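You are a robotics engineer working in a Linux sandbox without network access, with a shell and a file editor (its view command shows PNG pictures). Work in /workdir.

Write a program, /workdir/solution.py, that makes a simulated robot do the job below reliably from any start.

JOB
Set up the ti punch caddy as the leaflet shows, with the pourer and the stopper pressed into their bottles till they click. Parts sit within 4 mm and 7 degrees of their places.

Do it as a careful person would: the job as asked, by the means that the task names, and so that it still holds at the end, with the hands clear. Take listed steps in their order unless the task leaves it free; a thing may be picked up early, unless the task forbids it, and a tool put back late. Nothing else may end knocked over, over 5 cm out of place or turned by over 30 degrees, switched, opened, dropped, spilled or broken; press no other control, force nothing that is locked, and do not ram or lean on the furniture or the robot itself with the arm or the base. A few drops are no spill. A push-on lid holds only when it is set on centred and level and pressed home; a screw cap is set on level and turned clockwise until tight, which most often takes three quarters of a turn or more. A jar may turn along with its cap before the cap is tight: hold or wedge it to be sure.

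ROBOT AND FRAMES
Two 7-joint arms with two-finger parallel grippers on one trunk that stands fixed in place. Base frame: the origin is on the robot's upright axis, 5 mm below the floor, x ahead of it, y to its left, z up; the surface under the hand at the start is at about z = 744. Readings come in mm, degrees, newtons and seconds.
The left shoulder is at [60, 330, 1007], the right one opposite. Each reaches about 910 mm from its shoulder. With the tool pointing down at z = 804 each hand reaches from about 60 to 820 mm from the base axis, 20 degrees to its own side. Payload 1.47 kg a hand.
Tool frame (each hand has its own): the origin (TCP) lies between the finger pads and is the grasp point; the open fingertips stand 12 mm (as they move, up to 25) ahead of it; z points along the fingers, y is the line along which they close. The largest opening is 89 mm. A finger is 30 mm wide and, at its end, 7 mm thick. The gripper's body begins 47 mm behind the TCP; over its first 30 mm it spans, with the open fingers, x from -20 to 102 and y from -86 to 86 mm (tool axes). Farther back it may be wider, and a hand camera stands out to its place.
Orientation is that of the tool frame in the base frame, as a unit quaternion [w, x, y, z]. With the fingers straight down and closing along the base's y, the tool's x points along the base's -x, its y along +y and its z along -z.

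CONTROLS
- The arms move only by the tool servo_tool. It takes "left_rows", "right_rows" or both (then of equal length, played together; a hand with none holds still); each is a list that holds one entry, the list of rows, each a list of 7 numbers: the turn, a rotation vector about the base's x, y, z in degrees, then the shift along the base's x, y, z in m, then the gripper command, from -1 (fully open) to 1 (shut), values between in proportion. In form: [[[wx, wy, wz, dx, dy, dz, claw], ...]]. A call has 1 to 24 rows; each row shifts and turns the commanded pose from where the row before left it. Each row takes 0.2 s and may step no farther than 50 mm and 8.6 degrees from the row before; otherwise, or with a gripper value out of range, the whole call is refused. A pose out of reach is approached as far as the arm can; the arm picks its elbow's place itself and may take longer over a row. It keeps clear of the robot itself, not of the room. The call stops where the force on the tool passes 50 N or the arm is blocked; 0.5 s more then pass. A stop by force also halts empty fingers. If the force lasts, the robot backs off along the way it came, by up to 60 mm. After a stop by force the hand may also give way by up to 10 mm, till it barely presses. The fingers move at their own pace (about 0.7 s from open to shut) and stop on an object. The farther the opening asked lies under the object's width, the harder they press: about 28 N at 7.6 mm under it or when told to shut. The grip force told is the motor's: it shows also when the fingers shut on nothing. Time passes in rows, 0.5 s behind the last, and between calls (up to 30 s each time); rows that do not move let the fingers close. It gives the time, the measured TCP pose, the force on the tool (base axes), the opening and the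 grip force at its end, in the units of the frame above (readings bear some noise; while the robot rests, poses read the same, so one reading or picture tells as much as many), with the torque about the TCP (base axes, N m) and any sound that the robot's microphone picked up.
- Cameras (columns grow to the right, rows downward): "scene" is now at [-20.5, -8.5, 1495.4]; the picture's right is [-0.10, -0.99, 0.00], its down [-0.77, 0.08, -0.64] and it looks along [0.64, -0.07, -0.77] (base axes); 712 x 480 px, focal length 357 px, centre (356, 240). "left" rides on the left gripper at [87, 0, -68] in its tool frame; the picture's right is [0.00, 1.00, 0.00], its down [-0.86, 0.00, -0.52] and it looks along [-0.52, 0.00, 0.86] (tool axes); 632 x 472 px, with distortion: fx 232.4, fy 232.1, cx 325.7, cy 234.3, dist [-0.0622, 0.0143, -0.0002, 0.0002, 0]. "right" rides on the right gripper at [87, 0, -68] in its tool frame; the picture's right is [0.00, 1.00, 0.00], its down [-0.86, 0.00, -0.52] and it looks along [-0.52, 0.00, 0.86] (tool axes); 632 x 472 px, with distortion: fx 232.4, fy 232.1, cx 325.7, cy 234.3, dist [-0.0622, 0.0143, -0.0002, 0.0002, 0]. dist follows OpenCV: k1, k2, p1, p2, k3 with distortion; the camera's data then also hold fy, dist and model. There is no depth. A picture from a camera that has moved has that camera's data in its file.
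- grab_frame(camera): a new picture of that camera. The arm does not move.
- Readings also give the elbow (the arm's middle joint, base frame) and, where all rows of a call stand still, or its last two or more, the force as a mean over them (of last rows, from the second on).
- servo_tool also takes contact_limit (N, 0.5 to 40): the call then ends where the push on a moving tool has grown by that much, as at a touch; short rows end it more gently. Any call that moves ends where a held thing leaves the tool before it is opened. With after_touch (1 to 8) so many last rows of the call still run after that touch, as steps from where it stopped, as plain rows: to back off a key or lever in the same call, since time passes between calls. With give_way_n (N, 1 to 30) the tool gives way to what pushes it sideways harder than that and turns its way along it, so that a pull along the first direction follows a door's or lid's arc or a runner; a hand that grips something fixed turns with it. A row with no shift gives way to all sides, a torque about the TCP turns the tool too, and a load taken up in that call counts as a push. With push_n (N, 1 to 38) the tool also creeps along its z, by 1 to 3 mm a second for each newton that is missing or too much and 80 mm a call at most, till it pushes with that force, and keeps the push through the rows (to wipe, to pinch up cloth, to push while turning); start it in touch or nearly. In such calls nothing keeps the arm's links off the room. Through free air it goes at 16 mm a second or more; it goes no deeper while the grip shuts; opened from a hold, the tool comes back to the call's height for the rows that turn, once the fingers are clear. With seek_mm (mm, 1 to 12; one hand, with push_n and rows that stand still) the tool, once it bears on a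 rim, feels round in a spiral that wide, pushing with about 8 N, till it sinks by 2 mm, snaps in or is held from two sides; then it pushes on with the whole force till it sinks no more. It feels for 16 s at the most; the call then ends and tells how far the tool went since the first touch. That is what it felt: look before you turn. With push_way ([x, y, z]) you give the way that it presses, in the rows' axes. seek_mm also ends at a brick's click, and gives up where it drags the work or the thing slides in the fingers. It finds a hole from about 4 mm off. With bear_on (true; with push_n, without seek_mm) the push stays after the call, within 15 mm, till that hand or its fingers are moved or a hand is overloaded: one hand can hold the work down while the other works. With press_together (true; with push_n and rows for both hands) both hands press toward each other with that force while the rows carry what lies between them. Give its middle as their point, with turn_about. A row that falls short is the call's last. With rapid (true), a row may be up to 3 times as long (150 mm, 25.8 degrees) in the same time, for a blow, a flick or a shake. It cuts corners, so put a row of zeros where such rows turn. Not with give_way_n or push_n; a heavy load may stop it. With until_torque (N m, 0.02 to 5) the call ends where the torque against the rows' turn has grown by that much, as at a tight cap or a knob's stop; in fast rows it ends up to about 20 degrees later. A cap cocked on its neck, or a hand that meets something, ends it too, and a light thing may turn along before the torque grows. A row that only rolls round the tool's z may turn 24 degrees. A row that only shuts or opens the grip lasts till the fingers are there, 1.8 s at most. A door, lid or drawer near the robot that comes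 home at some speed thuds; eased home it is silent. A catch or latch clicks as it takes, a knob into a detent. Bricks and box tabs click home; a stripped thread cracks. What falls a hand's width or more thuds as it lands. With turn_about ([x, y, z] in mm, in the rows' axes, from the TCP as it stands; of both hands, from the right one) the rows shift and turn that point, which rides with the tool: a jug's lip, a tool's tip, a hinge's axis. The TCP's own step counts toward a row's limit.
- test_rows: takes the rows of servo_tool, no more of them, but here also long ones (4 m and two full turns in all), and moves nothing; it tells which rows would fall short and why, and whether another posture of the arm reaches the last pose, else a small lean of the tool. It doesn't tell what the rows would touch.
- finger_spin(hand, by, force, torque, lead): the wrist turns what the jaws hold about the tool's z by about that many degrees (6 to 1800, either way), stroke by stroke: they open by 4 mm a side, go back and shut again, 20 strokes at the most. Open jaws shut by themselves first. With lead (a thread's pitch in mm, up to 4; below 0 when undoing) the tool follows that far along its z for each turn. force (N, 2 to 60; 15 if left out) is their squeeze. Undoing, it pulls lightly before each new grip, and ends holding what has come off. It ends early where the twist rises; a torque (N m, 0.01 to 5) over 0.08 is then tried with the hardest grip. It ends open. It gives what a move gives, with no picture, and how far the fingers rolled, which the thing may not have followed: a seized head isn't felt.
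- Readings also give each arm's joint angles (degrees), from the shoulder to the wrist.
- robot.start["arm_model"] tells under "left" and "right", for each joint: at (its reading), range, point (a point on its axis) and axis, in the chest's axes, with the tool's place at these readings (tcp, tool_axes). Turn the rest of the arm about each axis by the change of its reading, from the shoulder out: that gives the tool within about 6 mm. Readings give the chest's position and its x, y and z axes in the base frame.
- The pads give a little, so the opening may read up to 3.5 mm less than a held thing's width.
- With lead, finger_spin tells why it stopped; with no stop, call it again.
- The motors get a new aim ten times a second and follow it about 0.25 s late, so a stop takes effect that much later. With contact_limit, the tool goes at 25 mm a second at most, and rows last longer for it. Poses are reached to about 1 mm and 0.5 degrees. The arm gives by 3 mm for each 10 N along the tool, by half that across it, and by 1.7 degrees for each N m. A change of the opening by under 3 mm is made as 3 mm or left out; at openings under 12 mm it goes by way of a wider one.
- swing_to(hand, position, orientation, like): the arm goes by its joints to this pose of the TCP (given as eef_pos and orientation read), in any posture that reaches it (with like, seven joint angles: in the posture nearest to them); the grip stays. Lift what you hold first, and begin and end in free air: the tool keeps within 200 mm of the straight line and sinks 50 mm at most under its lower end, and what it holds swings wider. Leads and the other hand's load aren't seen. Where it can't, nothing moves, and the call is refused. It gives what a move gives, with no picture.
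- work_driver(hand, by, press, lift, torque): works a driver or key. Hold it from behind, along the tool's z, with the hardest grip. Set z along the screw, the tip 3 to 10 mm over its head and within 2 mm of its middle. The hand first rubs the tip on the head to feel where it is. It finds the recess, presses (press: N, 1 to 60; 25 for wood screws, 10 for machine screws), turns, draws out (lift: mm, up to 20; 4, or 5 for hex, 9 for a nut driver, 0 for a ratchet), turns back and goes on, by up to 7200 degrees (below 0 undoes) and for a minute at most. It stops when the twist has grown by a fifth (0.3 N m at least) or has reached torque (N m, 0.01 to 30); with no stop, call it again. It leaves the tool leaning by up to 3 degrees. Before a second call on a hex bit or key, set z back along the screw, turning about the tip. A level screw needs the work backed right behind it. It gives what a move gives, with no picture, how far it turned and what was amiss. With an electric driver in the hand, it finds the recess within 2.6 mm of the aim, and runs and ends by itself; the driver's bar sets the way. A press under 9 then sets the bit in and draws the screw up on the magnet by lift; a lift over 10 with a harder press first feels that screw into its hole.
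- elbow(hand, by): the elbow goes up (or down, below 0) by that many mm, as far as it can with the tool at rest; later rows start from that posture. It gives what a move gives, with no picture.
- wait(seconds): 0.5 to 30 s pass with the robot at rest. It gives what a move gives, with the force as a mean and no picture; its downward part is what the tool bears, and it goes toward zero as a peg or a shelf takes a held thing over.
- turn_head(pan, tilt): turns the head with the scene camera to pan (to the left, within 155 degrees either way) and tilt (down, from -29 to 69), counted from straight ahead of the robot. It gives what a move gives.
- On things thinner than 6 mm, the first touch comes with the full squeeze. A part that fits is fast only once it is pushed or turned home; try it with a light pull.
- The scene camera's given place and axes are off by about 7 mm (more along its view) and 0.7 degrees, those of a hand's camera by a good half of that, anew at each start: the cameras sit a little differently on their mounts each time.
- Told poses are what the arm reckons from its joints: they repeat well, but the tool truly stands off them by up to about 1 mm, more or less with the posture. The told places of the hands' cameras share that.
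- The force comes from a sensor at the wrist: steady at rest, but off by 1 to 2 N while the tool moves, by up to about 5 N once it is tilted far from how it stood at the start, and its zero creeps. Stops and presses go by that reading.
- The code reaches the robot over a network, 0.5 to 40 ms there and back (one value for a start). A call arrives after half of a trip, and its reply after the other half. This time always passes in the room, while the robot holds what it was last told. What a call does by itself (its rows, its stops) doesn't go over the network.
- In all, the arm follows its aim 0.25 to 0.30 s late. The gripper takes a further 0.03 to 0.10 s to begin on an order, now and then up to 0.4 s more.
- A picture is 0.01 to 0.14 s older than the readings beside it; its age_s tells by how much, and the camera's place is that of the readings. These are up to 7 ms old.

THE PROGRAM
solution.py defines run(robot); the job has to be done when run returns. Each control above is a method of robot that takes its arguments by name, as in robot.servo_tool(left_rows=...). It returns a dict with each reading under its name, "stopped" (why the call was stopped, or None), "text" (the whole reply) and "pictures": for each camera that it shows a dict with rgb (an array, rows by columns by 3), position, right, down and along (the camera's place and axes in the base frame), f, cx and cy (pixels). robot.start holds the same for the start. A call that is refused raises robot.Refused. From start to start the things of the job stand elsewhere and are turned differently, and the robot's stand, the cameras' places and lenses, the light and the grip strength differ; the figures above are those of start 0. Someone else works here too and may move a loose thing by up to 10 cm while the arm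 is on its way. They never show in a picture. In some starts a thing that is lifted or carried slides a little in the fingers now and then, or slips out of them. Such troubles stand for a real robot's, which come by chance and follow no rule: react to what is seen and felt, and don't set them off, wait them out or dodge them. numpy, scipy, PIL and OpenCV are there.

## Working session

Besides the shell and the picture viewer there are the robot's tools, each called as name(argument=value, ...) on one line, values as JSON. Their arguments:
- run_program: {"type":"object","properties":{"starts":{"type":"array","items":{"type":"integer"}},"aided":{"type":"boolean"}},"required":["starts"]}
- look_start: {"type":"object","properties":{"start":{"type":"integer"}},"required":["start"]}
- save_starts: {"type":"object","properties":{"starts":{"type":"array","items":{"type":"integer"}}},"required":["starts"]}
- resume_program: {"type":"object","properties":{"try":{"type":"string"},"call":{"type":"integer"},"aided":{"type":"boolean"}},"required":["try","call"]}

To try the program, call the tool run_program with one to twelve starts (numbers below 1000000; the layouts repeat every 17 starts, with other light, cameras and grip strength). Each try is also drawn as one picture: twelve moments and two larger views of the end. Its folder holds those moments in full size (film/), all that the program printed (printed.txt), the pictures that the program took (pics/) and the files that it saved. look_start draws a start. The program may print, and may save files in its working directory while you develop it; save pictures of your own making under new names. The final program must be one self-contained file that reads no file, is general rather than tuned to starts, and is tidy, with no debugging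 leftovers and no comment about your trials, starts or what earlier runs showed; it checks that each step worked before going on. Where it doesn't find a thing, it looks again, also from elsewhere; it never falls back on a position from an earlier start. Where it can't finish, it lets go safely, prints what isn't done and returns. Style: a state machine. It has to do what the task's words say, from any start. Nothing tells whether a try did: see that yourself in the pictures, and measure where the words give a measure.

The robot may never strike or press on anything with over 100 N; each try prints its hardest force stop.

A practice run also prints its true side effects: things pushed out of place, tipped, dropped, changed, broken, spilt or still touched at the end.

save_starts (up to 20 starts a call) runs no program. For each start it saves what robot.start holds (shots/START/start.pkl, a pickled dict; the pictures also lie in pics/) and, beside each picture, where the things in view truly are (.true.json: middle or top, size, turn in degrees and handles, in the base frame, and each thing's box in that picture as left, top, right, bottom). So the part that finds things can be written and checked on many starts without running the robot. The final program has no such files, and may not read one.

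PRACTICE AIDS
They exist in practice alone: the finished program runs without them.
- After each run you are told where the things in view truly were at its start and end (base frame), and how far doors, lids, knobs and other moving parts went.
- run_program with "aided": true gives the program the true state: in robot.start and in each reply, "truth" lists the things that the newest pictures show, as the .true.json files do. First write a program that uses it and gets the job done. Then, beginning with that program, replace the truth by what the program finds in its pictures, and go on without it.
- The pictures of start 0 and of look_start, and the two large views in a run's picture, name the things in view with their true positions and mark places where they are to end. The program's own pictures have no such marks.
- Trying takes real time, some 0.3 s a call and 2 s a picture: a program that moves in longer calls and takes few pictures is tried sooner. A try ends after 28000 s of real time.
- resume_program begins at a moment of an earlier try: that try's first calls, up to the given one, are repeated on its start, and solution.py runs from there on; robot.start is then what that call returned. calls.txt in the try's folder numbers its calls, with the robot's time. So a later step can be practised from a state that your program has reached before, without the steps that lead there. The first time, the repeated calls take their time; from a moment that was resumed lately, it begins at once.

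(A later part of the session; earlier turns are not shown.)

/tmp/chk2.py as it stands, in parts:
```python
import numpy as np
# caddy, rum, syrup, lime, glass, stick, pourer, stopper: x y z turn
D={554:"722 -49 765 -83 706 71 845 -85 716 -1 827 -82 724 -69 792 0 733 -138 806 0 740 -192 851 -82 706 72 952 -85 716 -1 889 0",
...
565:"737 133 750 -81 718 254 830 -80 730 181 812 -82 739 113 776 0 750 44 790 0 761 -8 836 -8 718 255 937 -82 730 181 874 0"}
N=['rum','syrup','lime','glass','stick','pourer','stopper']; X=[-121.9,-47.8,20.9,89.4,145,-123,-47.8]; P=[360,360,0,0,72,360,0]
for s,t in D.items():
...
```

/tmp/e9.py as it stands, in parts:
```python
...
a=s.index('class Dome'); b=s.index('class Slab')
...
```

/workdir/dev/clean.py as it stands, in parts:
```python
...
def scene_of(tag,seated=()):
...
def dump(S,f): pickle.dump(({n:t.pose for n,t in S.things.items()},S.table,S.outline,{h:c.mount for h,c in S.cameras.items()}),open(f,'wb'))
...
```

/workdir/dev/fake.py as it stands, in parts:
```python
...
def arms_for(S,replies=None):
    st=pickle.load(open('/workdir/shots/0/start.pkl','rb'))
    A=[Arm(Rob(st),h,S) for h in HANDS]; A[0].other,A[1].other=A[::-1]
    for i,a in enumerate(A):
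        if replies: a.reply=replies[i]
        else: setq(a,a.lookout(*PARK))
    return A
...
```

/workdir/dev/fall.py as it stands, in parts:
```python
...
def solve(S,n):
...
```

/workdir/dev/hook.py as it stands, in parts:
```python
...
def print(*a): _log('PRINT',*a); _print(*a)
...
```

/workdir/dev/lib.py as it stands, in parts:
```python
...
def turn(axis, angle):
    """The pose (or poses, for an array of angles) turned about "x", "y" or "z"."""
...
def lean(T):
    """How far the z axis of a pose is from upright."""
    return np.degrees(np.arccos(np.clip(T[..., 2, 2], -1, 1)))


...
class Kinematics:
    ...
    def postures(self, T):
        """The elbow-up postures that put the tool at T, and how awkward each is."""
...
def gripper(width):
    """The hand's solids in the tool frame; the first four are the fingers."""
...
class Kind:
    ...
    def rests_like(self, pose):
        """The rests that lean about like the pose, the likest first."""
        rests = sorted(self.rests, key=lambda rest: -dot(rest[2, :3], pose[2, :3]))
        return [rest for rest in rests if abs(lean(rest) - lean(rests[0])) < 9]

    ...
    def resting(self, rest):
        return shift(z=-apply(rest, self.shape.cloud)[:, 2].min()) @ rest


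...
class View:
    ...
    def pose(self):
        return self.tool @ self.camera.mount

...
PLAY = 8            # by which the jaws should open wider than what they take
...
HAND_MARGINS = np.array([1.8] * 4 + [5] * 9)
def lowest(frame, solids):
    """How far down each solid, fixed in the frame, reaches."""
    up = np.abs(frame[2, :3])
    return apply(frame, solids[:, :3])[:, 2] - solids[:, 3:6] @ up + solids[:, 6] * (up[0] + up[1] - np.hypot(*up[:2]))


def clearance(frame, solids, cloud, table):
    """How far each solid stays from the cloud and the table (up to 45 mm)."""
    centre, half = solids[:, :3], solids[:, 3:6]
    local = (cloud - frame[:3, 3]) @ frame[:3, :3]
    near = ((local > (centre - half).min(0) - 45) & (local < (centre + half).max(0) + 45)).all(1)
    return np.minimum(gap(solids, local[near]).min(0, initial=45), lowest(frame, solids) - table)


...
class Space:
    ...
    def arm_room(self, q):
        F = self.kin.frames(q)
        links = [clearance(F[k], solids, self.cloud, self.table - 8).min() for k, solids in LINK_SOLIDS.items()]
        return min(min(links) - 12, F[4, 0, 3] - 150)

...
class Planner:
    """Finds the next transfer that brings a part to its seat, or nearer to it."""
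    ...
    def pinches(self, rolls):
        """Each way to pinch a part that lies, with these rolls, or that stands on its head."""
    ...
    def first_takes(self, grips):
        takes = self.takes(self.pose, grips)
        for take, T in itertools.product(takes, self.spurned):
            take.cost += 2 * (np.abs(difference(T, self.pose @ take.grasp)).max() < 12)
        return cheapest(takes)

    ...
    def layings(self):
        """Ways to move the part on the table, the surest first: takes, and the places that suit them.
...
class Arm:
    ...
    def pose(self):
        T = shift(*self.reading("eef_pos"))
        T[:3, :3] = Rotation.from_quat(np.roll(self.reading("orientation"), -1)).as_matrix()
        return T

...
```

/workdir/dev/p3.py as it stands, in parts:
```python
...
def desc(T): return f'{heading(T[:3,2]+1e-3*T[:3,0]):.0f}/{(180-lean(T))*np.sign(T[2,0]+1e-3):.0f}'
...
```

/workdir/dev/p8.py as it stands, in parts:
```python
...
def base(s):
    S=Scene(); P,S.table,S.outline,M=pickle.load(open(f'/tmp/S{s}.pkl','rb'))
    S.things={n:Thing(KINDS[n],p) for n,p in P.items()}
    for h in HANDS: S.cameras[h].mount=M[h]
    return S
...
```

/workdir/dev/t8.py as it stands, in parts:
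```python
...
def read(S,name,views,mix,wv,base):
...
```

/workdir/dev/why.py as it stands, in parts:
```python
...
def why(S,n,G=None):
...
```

View /workdir/runs/056_start565/film.png

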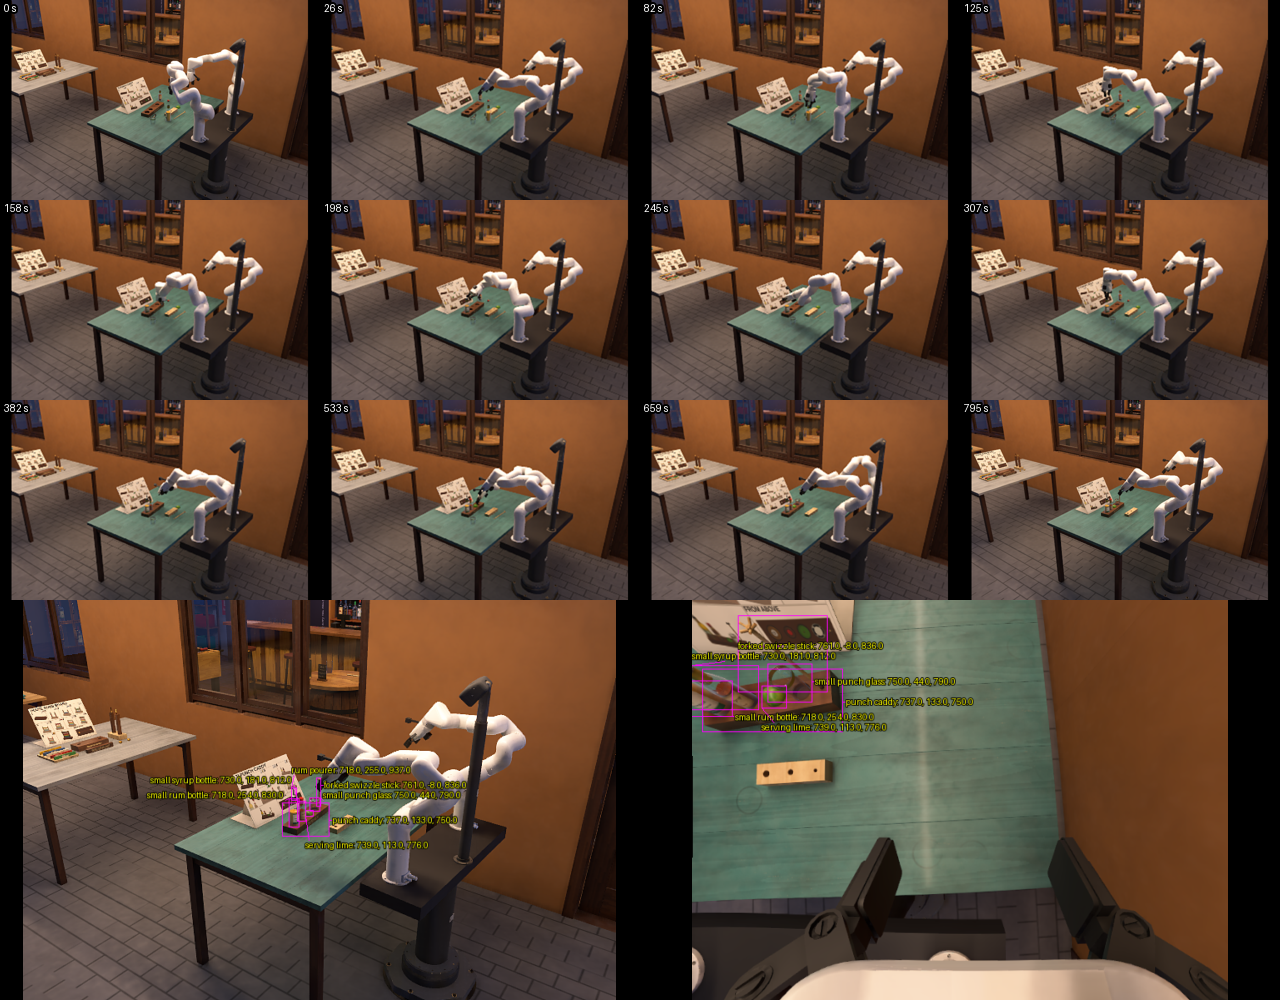

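run_program(starts=[519,566,567,568,569,570,571,572,573,574,575,576], aided=false)

```text
start 519: the program ran to its end; ended at 1362 s after 857 calls; force stops 0; side effects: none; picture: runs/057_start519/film.png
truly, at the start (base frame, mm): punch caddy middle [591.0, 126.0, 767.0], turned 83.0 degrees; small rum bottle middle [817.0, -198.0, 833.0], turned 24.0 degrees; small syrup bottle middle [745.0, 211.0, 810.0], turned 116.0 degrees; serving lime middle [612.0, 384.0, 760.0], turned 30.0 degrees; small punch glass middle [618.0, -132.0, 783.0], turned 1.0 degrees; forked swizzle stick middle [855.0, 27.0, 757.0], turned -80.0 degrees; rum pourer middle [674.0, -201.0, 760.0], turned -75.0 degrees; syrup stopper middle [737.0, -182.0, 760.0], turned -102.0 degrees; leaflet middle [362.0, 9.0, 881.0], turned 92.0 degrees
truly, at the end (base frame, mm): punch caddy middle [591.0, 126.0, 767.0], turned 83.0 degrees; small rum bottle middle [576.0, 4.0, 847.0], turned 85.0 degrees; small syrup bottle middle [585.0, 79.0, 828.0], turned 85.0 degrees; serving lime middle [593.0, 146.0, 793.0], turned 66.0 degrees; small punch glass middle [603.0, 215.0, 807.0], turned 43.0 degrees; forked swizzle stick middle [608.0, 270.0, 853.0], turned -134.0 degrees; rum pourer middle [576.0, 3.0, 954.0], turned 81.0 degrees; syrup stopper middle [585.0, 79.0, 891.0], turned 54.0 degrees
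grasp: the fingers missed the lime
lift: the lime has left the grip
carry: the left arm did not arrive (stopped (left hand): the held thing left the tool; the commanded pose is now the measured one)
lay: the lime has left the grip
carry: the left arm did not arrive (stopped (left hand): the held thing left the tool; the commanded pose is now the measured one)
carry: the right arm did not arrive (stopped (right hand): the held thing left the tool; the commanded pose is now the measured one)
lift: the stick has left the grip
The caddy is set up.

start 566: the program ran to its end; ended at 628 s after 478 calls; force stops 0; side effects: none; picture: runs/057_start566/film.png
truly, at the start (base frame, mm): punch caddy middle [742.0, 46.0, 761.0], turned -95.0 degrees; small rum bottle middle [848.0, 77.0, 827.0], turned 34.0 degrees; small syrup bottle middle [715.0, -193.0, 804.0], turned 154.0 degrees; serving lime middle [557.0, 80.0, 754.0], turned 144.0 degrees; small punch glass middle [746.0, 319.0, 777.0], turned 96.0 degrees; forked swizzle stick middle [557.0, -125.0, 750.0], turned 158.0 degrees; rum pourer middle [592.0, -262.0, 754.0], turned 100.0 degrees; syrup stopper middle [581.0, -167.0, 754.0], turned 148.0 degrees; drying block middle [632.0, 21.0, 757.0], turned -94.0 degrees
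truly, at the end (base frame, mm): punch caddy middle [742.0, 46.0, 761.0], turned -95.0 degrees; small rum bottle middle [752.0, 167.0, 841.0], turned -96.0 degrees; small syrup bottle middle [746.0, 94.0, 822.0], turned -96.0 degrees; serving lime middle [739.0, 25.0, 787.0], turned 162.0 degrees; small punch glass middle [733.0, -43.0, 801.0], turned 92.0 degrees; forked swizzle stick middle [730.0, -97.0, 847.0], turned 50.0 degrees; rum pourer middle [752.0, 168.0, 948.0], turned -96.0 degrees; syrup stopper middle [746.0, 94.0, 884.0], turned -139.0 degrees
carry: the left arm did not arrive (stopped (left hand): the held thing left the tool; the commanded pose is now the measured one)
The caddy is set up.

start 567: the program ran to its end; ended at 641 s after 409 calls; force stops 0; side effects: none; picture: runs/057_start567/film.png
truly, at the start (base frame, mm): punch caddy middle [637.0, 8.0, 755.0], turned -90.0 degrees; small rum bottle middle [770.0, 56.0, 821.0], turned -57.0 degrees; small syrup bottle middle [641.0, -301.0, 799.0], turned -129.0 degrees; serving lime middle [719.0, -318.0, 748.0], turned -92.0 degrees; small punch glass middle [756.0, 297.0, 771.0], turned 176.0 degrees; forked swizzle stick middle [756.0, -170.0, 745.0], turned -70.0 degrees; rum pourer middle [454.0, -74.0, 749.0], turned -123.0 degrees; syrup stopper middle [471.0, -178.0, 748.0], turned 143.0 degrees; drying block middle [543.0, 0.0, 751.0], turned -89.0 degrees
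truly, at the end (base frame, mm): 
carry: the right arm did not arrive (stopped (right hand): the held thing left the tool; the commanded pose is now the measured one)
plan: no way found to set the lime
plan: no way found to set the lime
Not done: the lime is not in its seat; the glass is not in its seat; the stick is not in its seat.

start 568: the program ran to its end; ended at 633 s after 473 calls; force stops 0; side effects: none; picture: runs/057_start568/film.png
truly, at the start (base frame, mm): punch caddy middle [724.0, 57.0, 768.0], turned -85.0 degrees; small rum bottle middle [735.0, 280.0, 834.0], turned -27.0 degrees; small syrup bottle middle [620.0, -136.0, 811.0], turned -23.0 degrees; serving lime middle [742.0, -210.0, 761.0], turned 7.0 degrees; small punch glass middle [552.0, 323.0, 784.0], turned 144.0 degrees; forked swizzle stick middle [458.0, -76.0, 757.0], turned 125.0 degrees; rum pourer middle [603.0, -89.0, 761.0], turned 91.0 degrees; syrup stopper middle [581.0, 242.0, 761.0], turned 178.0 degrees; drying block middle [604.0, 32.0, 764.0], turned -95.0 degrees
truly, at the end (base frame, mm): punch caddy middle [724.0, 57.0, 768.0], turned -85.0 degrees; small rum bottle middle [712.0, 178.0, 848.0], turned -85.0 degrees; small syrup bottle middle [719.0, 105.0, 829.0], turned -84.0 degrees; serving lime middle [725.0, 35.0, 794.0], turned 43.0 degrees; small punch glass middle [732.0, -32.0, 808.0], turned 110.0 degrees; forked swizzle stick middle [738.0, -87.0, 853.0], turned -14.0 degrees; rum pourer middle [712.0, 179.0, 954.0], turned -87.0 degrees; syrup stopper middle [719.0, 105.0, 891.0], turned 170.0 degrees
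The caddy is set up.

start 569: the program ran to its end; ended at 583 s after 411 calls; force stops 0; side effects: none; picture: runs/057_start569/film.png
truly, at the start (base frame, mm): punch caddy middle [740.0, 158.0, 752.0], turned 99.0 degrees; small rum bottle middle [754.0, 383.0, 818.0], turned -139.0 degrees; small syrup bottle middle [506.0, -53.0, 795.0], turned -169.0 degrees; serving lime middle [494.0, -225.0, 745.0], turned -70.0 degrees; small punch glass middle [546.0, 346.0, 768.0], turned 78.0 degrees; forked swizzle stick middle [607.0, -100.0, 741.0], turned 68.0 degrees; rum pourer middle [702.0, -162.0, 745.0], turned 93.0 degrees; syrup stopper middle [656.0, -108.0, 745.0], turned 160.0 degrees; drying block middle [535.0, 116.0, 748.0], turned -87.0 degrees
truly, at the end (base frame, mm): punch caddy middle [740.0, 158.0, 752.0], turned 99.0 degrees; small rum bottle middle [759.0, 38.0, 832.0], turned 100.0 degrees; small syrup bottle middle [747.0, 111.0, 813.0], turned 102.0 degrees; serving lime middle [737.0, 180.0, 778.0], turned -74.0 degrees; small punch glass middle [724.0, 248.0, 792.0], turned 63.0 degrees; forked swizzle stick middle [720.0, 303.0, 838.0], turned 28.0 degrees; rum pourer middle [760.0, 38.0, 939.0], turned 100.0 degrees; syrup stopper middle [747.0, 111.0, 875.0], turned -155.0 degrees
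The caddy is set up.

start 570: the program ran to its end; ended at 543 s after 410 calls; force stops 0; side effects: none; picture: runs/057_start570/film.png
truly, at the start (base frame, mm): punch caddy middle [759.0, -175.0, 748.0], turned -97.0 degrees; small rum bottle middle [533.0, 149.0, 814.0], turned -156.0 degrees; small syrup bottle middle [606.0, -260.0, 792.0], turned -64.0 degrees; serving lime middle [739.0, -434.0, 742.0], turned -150.0 degrees; small punch glass middle [732.0, 83.0, 765.0], turned -179.0 degrees; forked swizzle stick middle [495.0, -77.0, 738.0], turned 100.0 degrees; rum pourer middle [676.0, 151.0, 742.0], turned 105.0 degrees; syrup stopper middle [613.0, 132.0, 741.0], turned 78.0 degrees; drying block middle [582.0, -81.0, 744.0], turned -90.0 degrees
truly, at the end (base frame, mm): punch caddy middle [759.0, -175.0, 748.0], turned -97.0 degrees; small rum bottle middle [774.0, -54.0, 828.0], turned -98.0 degrees; small syrup bottle middle [764.0, -127.0, 810.0], turned -97.0 degrees; serving lime middle [756.0, -195.0, 775.0], turned -61.0 degrees; small punch glass middle [747.0, -265.0, 789.0], turned 160.0 degrees; forked swizzle stick middle [743.0, -319.0, 834.0], turned -25.0 degrees; rum pourer middle [774.0, -54.0, 935.0], turned -98.0 degrees; syrup stopper middle [764.0, -127.0, 872.0], turned 160.0 degrees
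The caddy is set up.

start 571: the program ran to its end; ended at 738 s after 539 calls; force stops 0; side effects: none; picture: runs/057_start571/film.png
truly, at the start (base frame, mm): punch caddy middle [722.0, -49.0, 765.0], turned -83.0 degrees; small rum bottle middle [505.0, -107.0, 831.0], turned 39.0 degrees; small syrup bottle middle [791.0, -260.0, 809.0], turned 96.0 degrees; serving lime middle [687.0, -303.0, 759.0], turned -116.0 degrees; small punch glass middle [577.0, 240.0, 782.0], turned -117.0 degrees; forked swizzle stick middle [614.0, 81.0, 754.0], turned -147.0 degrees; rum pourer middle [596.0, -163.0, 759.0], turned -171.0 degrees; syrup stopper middle [829.0, -83.0, 758.0], turned -96.0 degrees; drying block middle [618.0, -63.0, 761.0], turned -83.0 degrees
truly, at the end (base frame, mm): punch caddy middle [722.0, -49.0, 765.0], turned -83.0 degrees; small rum bottle middle [706.0, 72.0, 845.0], turned -84.0 degrees; small syrup bottle middle [716.0, -1.0, 827.0], turned -83.0 degrees; serving lime middle [724.0, -69.0, 792.0], turned -50.0 degrees; small punch glass middle [733.0, -138.0, 806.0], turned -145.0 degrees; forked swizzle stick middle [739.0, -194.0, 851.0], turned -82.0 degrees; rum pourer middle [706.0, 73.0, 952.0], turned -85.0 degrees; syrup stopper middle [716.0, -1.0, 889.0], turned -172.0 degrees
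The caddy is set up.

start 572: the program ran to its end; ended at 732 s after 511 calls; force stops 0; side effects: none; picture: runs/057_start572/film.png
truly, at the start (base frame, mm): punch caddy middle [717.0, 96.0, 751.0], turned 87.0 degrees; small rum bottle middle [483.0, 169.0, 817.0], turned -164.0 degrees; small syrup bottle middle [753.0, -214.0, 795.0], turned -58.0 degrees; serving lime middle [396.0, -239.0, 744.0], turned -105.0 degrees; small punch glass middle [605.0, 34.0, 767.0], turned -120.0 degrees; forked swizzle stick middle [625.0, -215.0, 741.0], turned 93.0 degrees; rum pourer middle [495.0, 253.0, 745.0], turned -92.0 degrees; syrup stopper middle [676.0, -190.0, 744.0], turned 168.0 degrees; drying block middle [527.0, -5.0, 747.0], turned -89.0 degrees
truly, at the end (base frame, mm): punch caddy middle [717.0, 96.0, 751.0], turned 87.0 degrees; small rum bottle middle [711.0, -26.0, 831.0], turned 86.0 degrees; small syrup bottle middle [714.0, 47.0, 813.0], turned 86.0 degrees; serving lime middle [718.0, 117.0, 777.0], turned -96.0 degrees; small punch glass middle [720.0, 186.0, 791.0], turned -71.0 degrees; forked swizzle stick middle [725.0, 241.0, 837.0], turned 17.0 degrees; rum pourer middle [711.0, -26.0, 938.0], turned 88.0 degrees; syrup stopper middle [714.0, 47.0, 875.0], turned -67.0 degrees
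carry: the right arm did not arrive (stopped (right hand): the held thing left the tool; the commanded pose is now the measured one)
The caddy is set up.

start 573: the program ran to its end; ended at 521 s after 387 calls; force stops 0; side effects: none; picture: runs/057_start573/film.png
truly, at the start (base frame, mm): punch caddy middle [654.0, 172.0, 758.0], turned -81.0 degrees; small rum bottle middle [684.0, 397.0, 824.0], turned 19.0 degrees; small syrup bottle middle [812.0, 42.0, 801.0], turned 33.0 degrees; serving lime middle [742.0, -94.0, 751.0], turned -59.0 degrees; small punch glass middle [361.0, 397.0, 774.0], turned -12.0 degrees; forked swizzle stick middle [468.0, 273.0, 748.0], turned 27.0 degrees; rum pourer middle [499.0, -17.0, 751.0], turned 88.0 degrees; syrup stopper middle [777.0, 266.0, 751.0], turned 68.0 degrees; drying block middle [523.0, 96.0, 754.0], turned -67.0 degrees
truly, at the end (base frame, mm): punch caddy middle [654.0, 172.0, 758.0], turned -81.0 degrees; small rum bottle middle [636.0, 293.0, 838.0], turned -82.0 degrees; small syrup bottle middle [647.0, 218.0, 819.0], turned -81.0 degrees; serving lime middle [658.0, 151.0, 784.0], turned -5.0 degrees; small punch glass middle [668.0, 84.0, 798.0], turned -106.0 degrees; forked swizzle stick middle [678.0, 28.0, 844.0], turned -9.0 degrees; rum pourer middle [636.0, 293.0, 945.0], turned -81.0 degrees; syrup stopper middle [647.0, 218.0, 882.0], turned 175.0 degrees
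The caddy is set up.

start 574: the program ran to its end; ended at 824 s after 566 calls; force stops 0; side effects: none; picture: runs/057_start574/film.png
truly, at the start (base frame, mm): punch caddy middle [730.0, 247.0, 751.0], turned -94.0 degrees; small rum bottle middle [551.0, 322.0, 817.0], turned 110.0 degrees; small syrup bottle middle [580.0, -84.0, 794.0], turned 4.0 degrees; serving lime middle [612.0, -17.0, 744.0], turned -85.0 degrees; small punch glass middle [572.0, 112.0, 767.0], turned -42.0 degrees; forked swizzle stick middle [734.0, -11.0, 740.0], turned -151.0 degrees; rum pourer middle [604.0, 217.0, 744.0], turned -71.0 degrees; syrup stopper middle [675.0, -148.0, 744.0], turned -117.0 degrees; drying block middle [496.0, -36.0, 747.0], turned -91.0 degrees
truly, at the end (base frame, mm): punch caddy middle [730.0, 247.0, 751.0], turned -94.0 degrees; small rum bottle middle [738.0, 370.0, 831.0], turned -94.0 degrees; small syrup bottle middle [734.0, 295.0, 812.0], turned -94.0 degrees; serving lime middle [729.0, 227.0, 777.0], turned -105.0 degrees; small punch glass middle [723.0, 157.0, 791.0], turned -31.0 degrees; forked swizzle stick middle [722.0, 101.0, 837.0], turned -21.0 degrees; rum pourer middle [738.0, 370.0, 938.0], turned -93.0 degrees; syrup stopper middle [734.0, 295.0, 874.0], turned 169.0 degrees
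lift: the syrup has left the grip
lift: the lime has left the grip
The caddy is set up.

start 575: the program ran to its end; ended at 637 s after 479 calls; force stops 0; side effects: none; picture: runs/057_start575/film.png
truly, at the start (base frame, mm): punch caddy middle [709.0, -40.0, 767.0], turned -96.0 degrees; small rum bottle middle [816.0, -119.0, 833.0], turned 109.0 degrees; small syrup bottle middle [588.0, -250.0, 810.0], turned 175.0 degrees; serving lime middle [650.0, -431.0, 760.0], turned 10.0 degrees; small punch glass middle [555.0, 170.0, 783.0], turned -70.0 degrees; forked swizzle stick middle [635.0, -314.0, 756.0], turned -28.0 degrees; rum pourer middle [756.0, 235.0, 760.0], turned 44.0 degrees; syrup stopper middle [521.0, 9.0, 760.0], turned 17.0 degrees; drying block middle [567.0, 7.0, 763.0], turned -116.0 degrees
truly, at the end (base frame, mm): punch caddy middle [709.0, -40.0, 767.0], turned -96.0 degrees; small rum bottle middle [723.0, 82.0, 847.0], turned -95.0 degrees; small syrup bottle middle [714.0, 8.0, 828.0], turned -94.0 degrees; serving lime middle [706.0, -60.0, 793.0], turned -50.0 degrees; small punch glass middle [699.0, -129.0, 807.0], turned -103.0 degrees; forked swizzle stick middle [694.0, -183.0, 852.0], turned 50.0 degrees; rum pourer middle [723.0, 83.0, 953.0], turned -97.0 degrees; syrup stopper middle [714.0, 8.0, 890.0], turned 159.0 degrees
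The caddy is set up.

start 576: the program ran to its end; ended at 561 s after 404 calls; force stops 0; side effects: none; picture: runs/057_start576/film.png
truly, at the start (base frame, mm): punch caddy middle [711.0, -196.0, 753.0], turned -118.0 degrees; small rum bottle middle [620.0, 173.0, 819.0], turned -142.0 degrees; small syrup bottle middle [610.0, -471.0, 797.0], turned 56.0 degrees; serving lime middle [466.0, -169.0, 747.0], turned -107.0 degrees; small punch glass middle [825.0, 34.0, 770.0], turned -35.0 degrees; forked swizzle stick middle [468.0, -312.0, 743.0], turned -48.0 degrees; rum pourer middle [472.0, -69.0, 747.0], turned -70.0 degrees; syrup stopper middle [537.0, 157.0, 746.0], turned -28.0 degrees; drying block middle [549.0, -114.0, 749.0], turned -95.0 degrees
truly, at the end (base frame, mm): punch caddy middle [711.0, -196.0, 753.0], turned -118.0 degrees; small rum bottle middle [769.0, -89.0, 833.0], turned -117.0 degrees; small syrup bottle middle [734.0, -155.0, 815.0], turned -118.0 degrees; serving lime middle [701.0, -214.0, 780.0], turned -89.0 degrees; small punch glass middle [670.0, -275.0, 794.0], turned -62.0 degrees; forked swizzle stick middle [644.0, -321.0, 839.0], turned 25.0 degrees; rum pourer middle [769.0, -88.0, 940.0], turned -118.0 degrees; syrup stopper middle [734.0, -155.0, 877.0], turned -161.0 degrees
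The caddy is set up.
```

```bash
cd /workdir && python - <<'EOF'
import re
s=open('/tmp/chk2.py').read()
D='''D={519:"591 126 767 83 576 4 847 85 585 79 828 85 593 146 793 0 603 215 807 0 608 270 853 -134 576 3 954 81 585 79 891 0",
566:"742 46 761 -95 752 167 841 -96 746 94 822 -96 739 25 787 0 733 -43 801 0 730 -97 847 50 752 168 948 -96 746 94 884 0",
568:"724 57 768 -85 712 178 848 -85 719 105 829 -84 725 35 794 0 732 -32 808 0 738 -87 853 -14 712 179 954 -87 719 105 891 0",
569:"740 158 752 99 759 38 832 100 747 111 813 102 737 180 778 0 724 248 792 0 720 303 838 28 760 38 939 100 747 111 875 0",
570:"759 -175 748 -97 774 -54 828 -98 764 -127 810 -97 756 -195 775 0 747 -265 789 0 743 -319 834 -25 774 -54 935 -98 764 -127 872 0",
571:"722 -49 765 -83 706 72 845 -84 716 -1 827 -83 724 -69 792 0 733 -138 806 0 739 -194 851 -82 706 73 952 -85 716 -1 889 0",
572:"717 96 751 87 711 -26 831 86 714 47 813 86 718 117 777 0 720 186 791 0 725 241 837 17 711 -26 938 88 714 47 875 0",
573:"654 172 758 -81 636 293 838 -82 647 218 819 -81 658 151 784 0 668 84 798 0 678 28 844 -9 636 293 945 -81 647 218 882 0",
574:"730 247 751 -94 738 370 831 -94 734 295 812 -94 729 227 777 0 723 157 791 0 722 101 837 -21 738 370 938 -93 734 295 874 0",
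575:"709 -40 767 -96 723 82 847 -95 714 8 828 -94 706 -60 793 0 699 -129 807 0 694 -183 852 50 723 83 953 -97 714 8 890 0",
576:"711 -196 753 -118 769 -89 833 -117 734 -155 815 -118 701 -214 780 0 670 -275 794 0 644 -321 839 25 769 -88 940 -118 734 -155 877 0"}
'''
exec('import numpy as np\n'+D+s[s.index("N=['rum'"):])
EOF
ls runs/057_start567/pics | tail -45 | tr '\n' ' '; grep -n "left the tool" -B6 -A5 runs/057_start567/calls.txt | cut -c1-200; head -3 runs/057_start567/calls.txt
```

```text
519 rum 1.0/80/+2° syru 0.5/61/+2° lime 0.9/26 glas 1.1/40 stic 0.7/86/-1° pour 0.9/187/-2° stop 0.5/124
566 rum 0.8/80/-1° syru 0.4/61/-1° lime 1.2/26 glas 1.2/40 stic 1.6/86/+1° pour 0.9/187/-1° stop 0.4/123
568 rum 1.4/80/+0° syru 0.9/61/+1° lime 1.4/26 glas 0.2/40 stic 1.4/85/-1° pour 1.4/186/-2° stop 0.9/123
569 rum 0.4/80/+1° syru 0.5/61/+3° lime 1.4/26 glas 2.6/40 stic 3.2/86/+1° pour 1.7/187/+1° stop 0.5/123
570 rum 0.1/80/-1° syru 1.0/62/+0° lime 0.9/27 glas 1.7/41 stic 1.7/86/+0° pour 1.1/187/-1° stop 1.0/124
571 rum 1.1/80/-1° syru 0.6/62/+0° lime 0.9/27 glas 0.3/41 stic 1.3/86/+1° pour 1.0/187/-2° stop 0.6/124
572 rum 0.5/80/-1° syru 1.4/62/-1° lime 0.2/26 glas 1.8/40 stic 0.5/86/+2° pour 0.9/187/+1° stop 1.4/124
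573 rum 1.2/80/-1° syru 1.3/61/+0° lime 0.8/26 glas 0.3/40 stic 1.5/86/+0° pour 1.3/187/+0° stop 1.3/124
574 rum 1.5/80/+0° syru 0.7/61/+0° lime 1.0/26 glas 1.1/40 stic 2.5/86/+1° pour 0.7/187/+1° stop 0.7/123
575 rum 1.5/80/+1° syru 0.5/61/+2° lime 1.1/26 glas 0.7/40 stic 1.2/85/+2° pour 1.3/186/-1° stop 0.5/123
576 rum 1.0/80/+1° syru 1.3/62/+0° lime 0.5/27 glas 1.0/41 stic 3.2/86/-1° pour 0.7/187/+0° stop 1.3/124
345_left.png 348_left.json 348_left.png 351_right.json 351_right.png 354_right.json 354_right.png 358_right.json 358_right.png 361_right.json 361_right.png 364_right.json 364_right.png 367_right.json 367_right.png 378_right.json 378_right.png 390_left.json 390_left.png 396_left.json 396_left.png 399_left.json 399_left.png 402_left.json 402_left.png 405_left.json 405_left.png 408_left.json 408_left.png 412_right.json 412_right.png 415_right.json 415_right.png 418_right.json 418_right.png 421_right.json 421_right.png 424_right.json 424_right.png 427_right.json 427_right.png 437_right.json 437_right.png 448_left.json 448_left.png 1 2.6 s servo_tool
2 4.9 s servo_tool
3 8.8 s swing_to
```

View /workdir/runs/057_start567/film.png

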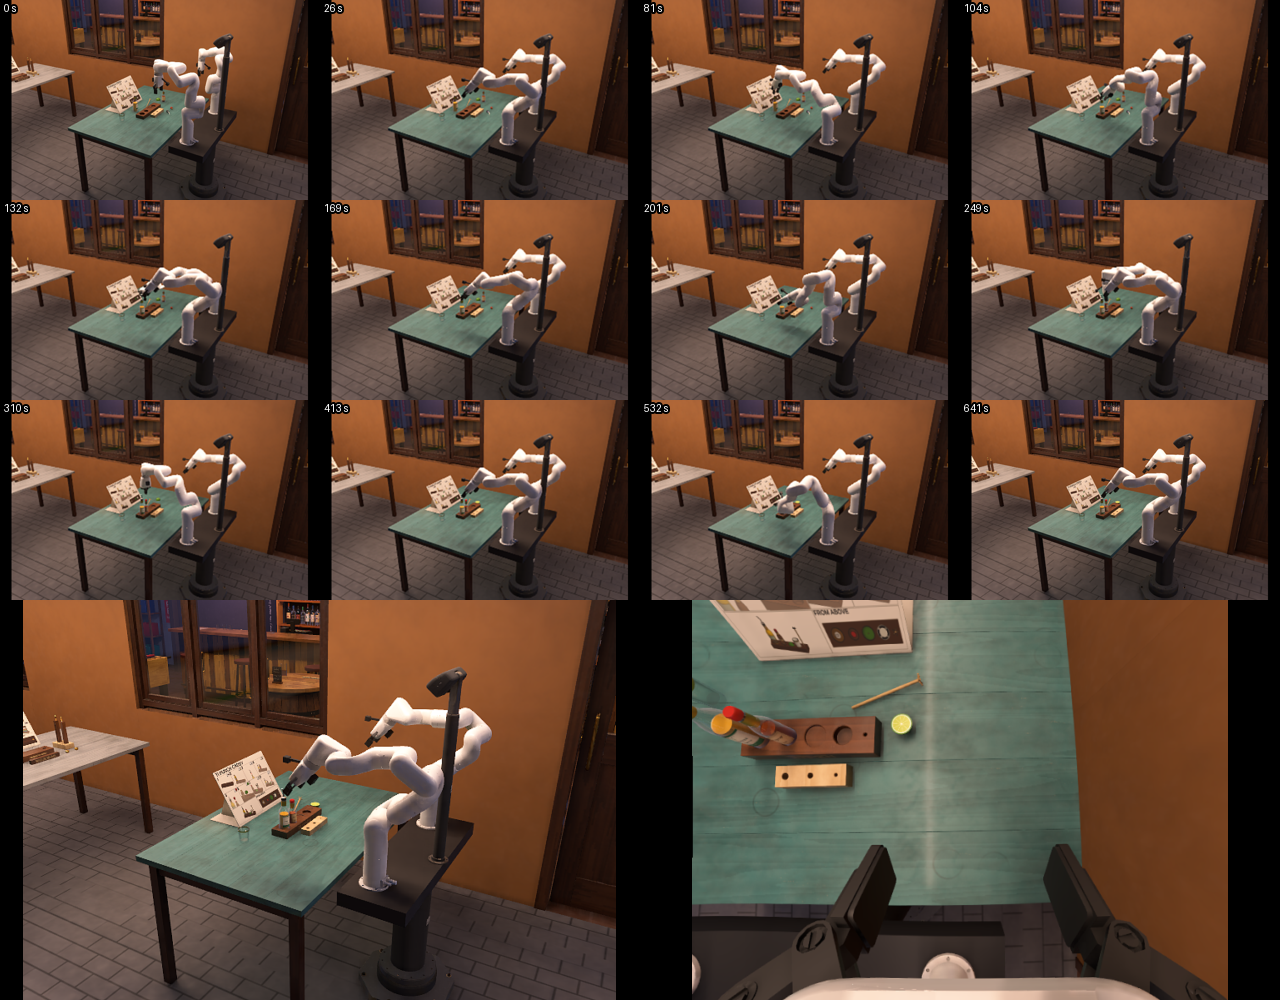

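```bash
cd /workdir && cat dev/resume.py; grep -n "def base" -A14 dev/*.py | head -40; cat runs/057_start567/pics/412_right.json; ls dev | tr '\n' ' '; grep -ln "json" dev/*.py; ls runs/057_start567/pics/*.png | sed 's/.*\///' | tr '\n' ' '
```

```text
# practice: begin from a half-done state
_acc=Scene.account_for
def _a(s,name,views,merit):
    if name in PARTS and name not in s.things and PARTS[name].base in s.things and (PARTS[name].base=='caddy' or s.seated(PARTS[name].base)):
        if s.refine(name,s.seat(name),views,IN_SEAT)[1]>0.65:
            s.things[name]=Thing(KINDS[name],s.seat(name)); _DONE.append(name); return True
    return _acc(s,name,views,merit)
Scene.account_for=_a; _DONE=[]
_ch=Job.choose
def _c(s):
    for n in _DONE: s.placed[n]=None; s.pressed[n]=None
    _DONE.clear(); return _ch(s)
Job.choose=_c
dev/p8.py:2:def base(s):
dev/p8.py-3-    S=Scene(); P,S.table,S.outline,M=pickle.load(open(f'/tmp/S{s}.pkl','rb'))
dev/p8.py-4-    S.things={n:Thing(KINDS[n],p) for n,p in P.items()}
dev/p8.py-5-    for h in HANDS: S.cameras[h].mount=M[h]
dev/p8.py-6-    return S
dev/p8.py-7-def draw(S,title):
dev/p8.py-8-    im=np.full((230,300,3),255,np.uint8); f=lambda p:np.c_[150-p[:,1]/5.2,230-p[:,0]/5.2].astype(np.int32)
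dev/p8.py-9-    cv2.polylines(im,[f(S.outline)],True,(0,150,150))
dev/p8.py-10-    col=dict(caddy=(150,80,40),leaflet=(160,160,160),block=(220,190,120),rum=(255,140,0),syrup=(200,0,200),lime=(0,200,0),glass=(0,120,255),stick=(100,100,0),pourer=(0,0,0),stopper=(255,0,0))
dev/p8.py-11-    for n,t in S.things.items(): cv2.fillPoly(im,[cv2.convexHull(f(apply(t.pose,t.kind.shape.cloud)))],col[n])
dev/p8.py-12-    cv2.putText(im,title,(3,222),0,.5,(0,0,0)); return im
dev/p8.py-13-if __name__=='__main__':
dev/p8.py-14-    sheet([draw(base(s),str(s)) for s in range(17)],5)
dev/p8.py-15-    for s in range(17):
dev/p8.py-16-        S=base(s); C={n:apply(t.pose,t.kind.shape.cloud)[:,:2] for n,t in S.things.items()}
{"position": [681.6, -434.0, 1218.7], "right": [-0.1755, -0.9845, -0.0008], "down": [-0.9727, 0.1735, -0.1537], "along": [0.1515, -0.0263, -0.9882], "f": 232.4, "cx": 325.7, "cy": 234.3, "fy": 232.1, "dist": [-0.0622, 0.0143, -0.0002, 0.0002, 0], "model": "radial", "age_s": 0.032}base0.py base1.py behind.py c1.py c2.py c3.py c35.py c4.py c5.py clean.py cmp.py data.py drop.py drop2.py e1.py e2.py e3.py e4.py e5.py e6.py e7.py fake.py fall.py g1.py g2.py g3.py gl1.py gl2.py gl3.py gl4.py gl5.py gl6.py gl7.py gl8.py h1.py h2.py hook.py i1.py i2.py i3.py i4.py kin.py l1.py l2.py l3.py l4.py l5.py l6.py l7.py l8.py lay.py lb1.py lb2.py lf.py lib.py lib48.py lib53.py lib56.py limelog.sh limex.py loc.py loc2.py m1.py m2.py m3.py m4.py m5.py m6.py m7.py mem.py metro.py metro_fn.py mkresume.py mounts.pkl neck.py nip.py odd.py odd2.py odd3.py odd4.py odd5.py odd6.py odd7.py p1.py p10.py p11.py p12.py p13.py p2.py p3.py p4.py p5.py p6.py p7.py p8.py p9.py q1.py q2.py q3.py r.py resume.py s1.py s2.py s3.py s4.py s5.py s6.py s9.py st.py sub.py sv.py sw.py sw2.py sw3.py sw4.py sw5.py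 t1.py t2.py t3.py t4.py t5.py t6.py t7.py t8.py tr.py why.py why2.py why3.py x1.py x2.py x6.npy x6b.npy dev/clean.py
dev/lay.py
dev/tr.py
000_left.png 000_right.png 000_scene.png 009_left.png 012_left.png 016_left.png 019_left.png 023_left.png 026_right.png 030_right.png 033_right.png 037_right.png 040_right.png 047_left.png 054_left.png 059_left.png 067_left.png 075_left.png 083_right.png 090_right.png 095_right.png 103_right.png 113_right.png 123_left.png 130_right.png 140_right.png 148_right.png 157_left.png 167_left.png 179_left.png 185_right.png 191_right.png 195_right.png 203_right.png 212_right.png 217_right.png 224_right.png 231_right.png 239_right.png 249_left.png 261_left.png 269_right.png 275_right.png 283_right.png 286_right.png 289_right.png 292_right.png 296_right.png 300_left.png 303_left.png 306_left.png 309_left.png 312_left.png 315_left.png 322_left.png 330_left.png 336_left.png 339_left.png 342_left.png 345_left.png 348_left.png 351_right.png 354_right.png 358_right.png 361_right.png 364_right.png 367_right.png 378_right.png 390_left.png 396_left.png 399_left.png 402_left.png 405_left.png 408_left.png 412_right.png 415_right.png 418_right.png 421_right.png 424_right.png 427_right.png 437_right.png 448_left.png 
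```

```bash
cd /workdir && cat dev/clean.py; cat dev/fall.py | head -30
```

```text
# rebuild the last scene of a run that has no log from its pictures
from data import *
from PIL import Image
import json
def scene_of(tag,seated=()):
    d=sorted(glob.glob(f'/workdir/runs/*{tag}'))[-1]; S=Scene()
    files=[f for f in sorted(glob.glob(d+'/pics/*.png'),key=lambda f:int(f.split('/')[-1].split('_')[0])) if '/000_' not in f]
    def view(f):
        p=json.load(open(f[:-3]+'json')); p['rgb']=np.array(Image.open(f).convert('RGB')); c=S.cameras['left' if 'left' in f else 'right']
        R=np.c_[p['right'],p['down'],p['along']]@c.told[:3,:3].T
        return View(p,c,np.array(p['position'])-R@c.told[:3,3],88.9)
    V=[view(f) for f in files[:10]]; assert S.orient(V)
    for n in KINDS: S.account_for(n,V,MERITS[0])
    for n in seated: S.things[n].pose=S.seat(n)
    V=[view(f) for f in files[-10:]]
    print({n:S.account_for(n,V,MERITS[0]) for n in KINDS})
    return S
def dump(S,f): pickle.dump(({n:t.pose for n,t in S.things.items()},S.table,S.outline,{h:c.mount for h,c in S.cameras.items()}),open(f,'wb'))
if __name__=='__main__':
    from r import Run
    dump(scene_of('048_start533'),'/tmp/S533.pkl'); dump(scene_of('048_start539',('rum','pourer','syrup')),'/tmp/S539.pkl')
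    for s in (2,3,5,6,7): dump(Run(f'047_start{s}').scene(),f'/tmp/S47{s}.pkl')
# synthetic benchmark: a part lies somewhere near its way; can the planner bring it home?
from p9 import *
ORDER=list(PARTS)
def fallen(i):
    rg=np.random.default_rng(10000+i); n=['rum','pourer','syrup','stopper','glass','stick','lime'][i%7]
    S=base((i//7)%17) if rg.random()<.6 else synth(i//7)
    for o in ORDER[:ORDER.index(n)]: S.things[o].pose=S.seat(o)
    a,b=S.things[n].cloud.mean(0)[:2],S.seat(n)[:2,3]; K=KINDS[n]
    rest=K.rests[-1] if K.fallen else K.rests[rg.integers(len(K.rests))] if n!='stopper' else K.rests[int(rg.random()<.3)]
    R=K.resting(rest); R=shift(*-apply(R,K.shape.cloud).mean(0)[:2],S.table)@R
    tree=cKDTree(np.vstack([t.cloud for t in S.others(n)])); L=S.things['leaflet'].pose
    def free(P):
        c=apply(P,K.shape.cloud); l=np.abs(apply(inv(L),c)); d=tree.query(c)[0].min()
        for bn in('caddy','block'):
            B=S.things[bn]; m=B.kind.shape.cloud.max(0); d=min(d,gap(box((-m[0],m[0]),(-m[1],m[1]),(0,m[2]))[None],apply(inv(B.pose),c)).min())
        return d>(.3) and not((l[:,0]<211)&(l[:,1]<98)).any() and all(gap(t.kind.shape.solids,apply(inv(t.pose),c)).min()>.3 for k,t in S.things.items() if k in PARTS and k!=n)
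    for k in range(9999):
        p=a+(b-a)*rg.random()**1.5+rg.normal(size=2)*(35+k/3); P=shift(*p)@turn('z',rg.uniform(0,360))@R
        if free(P): break
    way=P[:3,1]*(1,1,0)*rg.choice((-1,1)) if K.fallen else ring(1,0,36)[rg.integers(36)]
    for k in range(int(abs(rg.normal())*(10 if n in('stick','lime') else 60))):
        nxt=[shift(*unit(way))@P]+([shift(*unit(way)*.6)@nudged(P@shift(z=h),(0,0,0,0,0,s))@shift(z=-h) for h in(40,) for s in(-1,1)] if K.fallen and i%2 else [])
        P=next(filter(free,nxt),P)
    S.things[n].pose=P
    return S,n
def solve(S,n):
    arms=arms_for(S); o=''
    for k in range(6):
        t=next_transfer(S,arms,n,())
        if t is None: return False,o+' NONE'
```

```bash
cd /workdir/dev && export OMP_NUM_THREADS=1 OPENBLAS_NUM_THREADS=1; cat > why4.py <<'EOF'
from why import *
from clean import scene_of,dump
import os
if not os.path.exists('/tmp/S567.pkl'): dump(scene_of('057_start567',('rum','pourer','syrup','stopper')),'/tmp/S567.pkl')
S=base(567); why(S,'lime')
P=Planner(S,arms_for(S),'lime')
for takes,places in P.layings(): print('laying',len(takes),len(places),places and lean(places[0]))
from fall import solve
print(solve(S,'lime'))
EOF
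python why4.py; sed -n 26,60p fall.py
```

```text
{'caddy': np.True_, 'leaflet': np.True_, 'block': np.True_, 'rum': True, 'syrup': True, 'lime': True, 'stopper': True, 'pourer': True, 'stick': True, 'glass': True}
lime [ 669.  -217.9  759.6] 735.9014974391716 head 171 lean 179.0 [638.6   8.3 736.1]
Counter({'far': 3597, 'noik': 100}) 3215
   18.3 18.3 0 right 622 33 33 -117/1 1 51 [ -0.  -0. -18.]
   18.3 18.3 1 right 622 33 33 -125/-1 -1 51 [ -0.  -0. -18.]
takes 2236 .............................. ..............................
takes 2236 .............................. ..............................
(False, ' NONE')
def solve(S,n):
    arms=arms_for(S); o=''
    for k in range(6):
        t=next_transfer(S,arms,n,())
        if t is None: return False,o+' NONE'
        T=t.source@t.grasp
        o+=f' {"MOVE "+t.name+" " if t.name!=n else ""}{t.arm.hand[0].upper()}{t.cost:.0f}/w{t.width}/r{np.degrees(np.arcsin(T[2,1])):.0f}>{lean(t.target):.0f}'; S.things[t.name].pose=t.target
        if S.seated(n): return True,o
    return False,o+' LOOP'
def f(i):
    t0=time.time(); S,n=fallen(i) if isinstance(i,int) else (base(i.split(':')[0]),i.split(':')[1]); c=S.things[n].cloud.mean(0)[:2].round(); l=lean(S.things[n].pose)
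    ok,o=solve(S,n); print('ok ' if ok else 'BAD',i,n,c,f'lean {l:.0f} {time.time()-t0:.0f}s',o,flush=True)
if __name__=='__main__':
    from multiprocessing import Pool
    a=[x if ':' in x else int(x) for x in sys.argv[1:]]
    Pool(2).map(f,range(-a[0],a[1]) if isinstance(a[0],int) and a[0]<=0 else a,1)
```

```bash
cd /workdir/dev && export OMP_NUM_THREADS=1 OPENBLAS_NUM_THREADS=1; cat > why5.py <<'EOF'
from why import *
S=base(567); arms=arms_for(S); P=Planner(S,arms,'lime'); K=P.kind
G=[t for t in P.pinches((0,))]
print(len(G), 'rests_like',[lean(r) for r in K.rests_like(P.pose)])
for sl in (50,60,65,70,75):
    rest=K.resting(turn('y',sl)); ok=[t for t in G if (lowest(rest@turn('z',-t.roll)@t.grasp,gripper(t.width+PLAY))>HAND_MARGINS).all()]
    print(sl,len(ok),Counter(round(180-lean(P.pose@t.grasp)) for t in ok), len(P.first_takes(ok)))
    if sl==60:
        for t in ok[:48:2]:
            T=P.pose@t.grasp; a=arms[1]; sp=P.spaces[a]; Q,aw=a.kinematics.postures(T); h=clearance(T,gripper(59),sp.cloud,sp.table)-HAND_MARGINS
            print('  ',desc(T),round(h.min(),1),h.argmin(),len(Q),max((round(sp.arm_room(q)) for q in Q[::5]),default=None))
EOF
python why5.py; python fall.py 6 13 20 27 34 41 48 55 62 69
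```

```text
3456 rests_like [np.float64(179.0000000000001)]
50 0 Counter() 0
60 0 Counter() 0
65 0 Counter() 0
70 24 Counter({64: 9, 63: 8, 62: 7}) 0
75 264 Counter({64: 54, 63: 48, 62: 42, 32: 27, 31: 24, 30: 21, 60: 18, 59: 16, 58: 14}) 53
BAD 6 lime [582. -25.] lean 179 3s  NONE
BAD 13 lime [630. 320.] lean 179 4s  NONE
BAD 27 lime [ 660. -192.] lean 179 2s  NONE
BAD 20 lime [732. -18.] lean 179 3s  NONE
BAD 34 lime [604. -54.] lean 179 3s  NONE
BAD 41 lime [561.  53.] lean 179 3s  NONE
BAD 55 lime [ 714. -214.] lean 179 2s  NONE
BAD 48 lime [ 764. -311.] lean 179 3s  NONE
BAD 69 lime [ 825. -133.] lean 179 3s  NONE
BAD 62 lime [568.  87.] lean 179 4s  NONE
```

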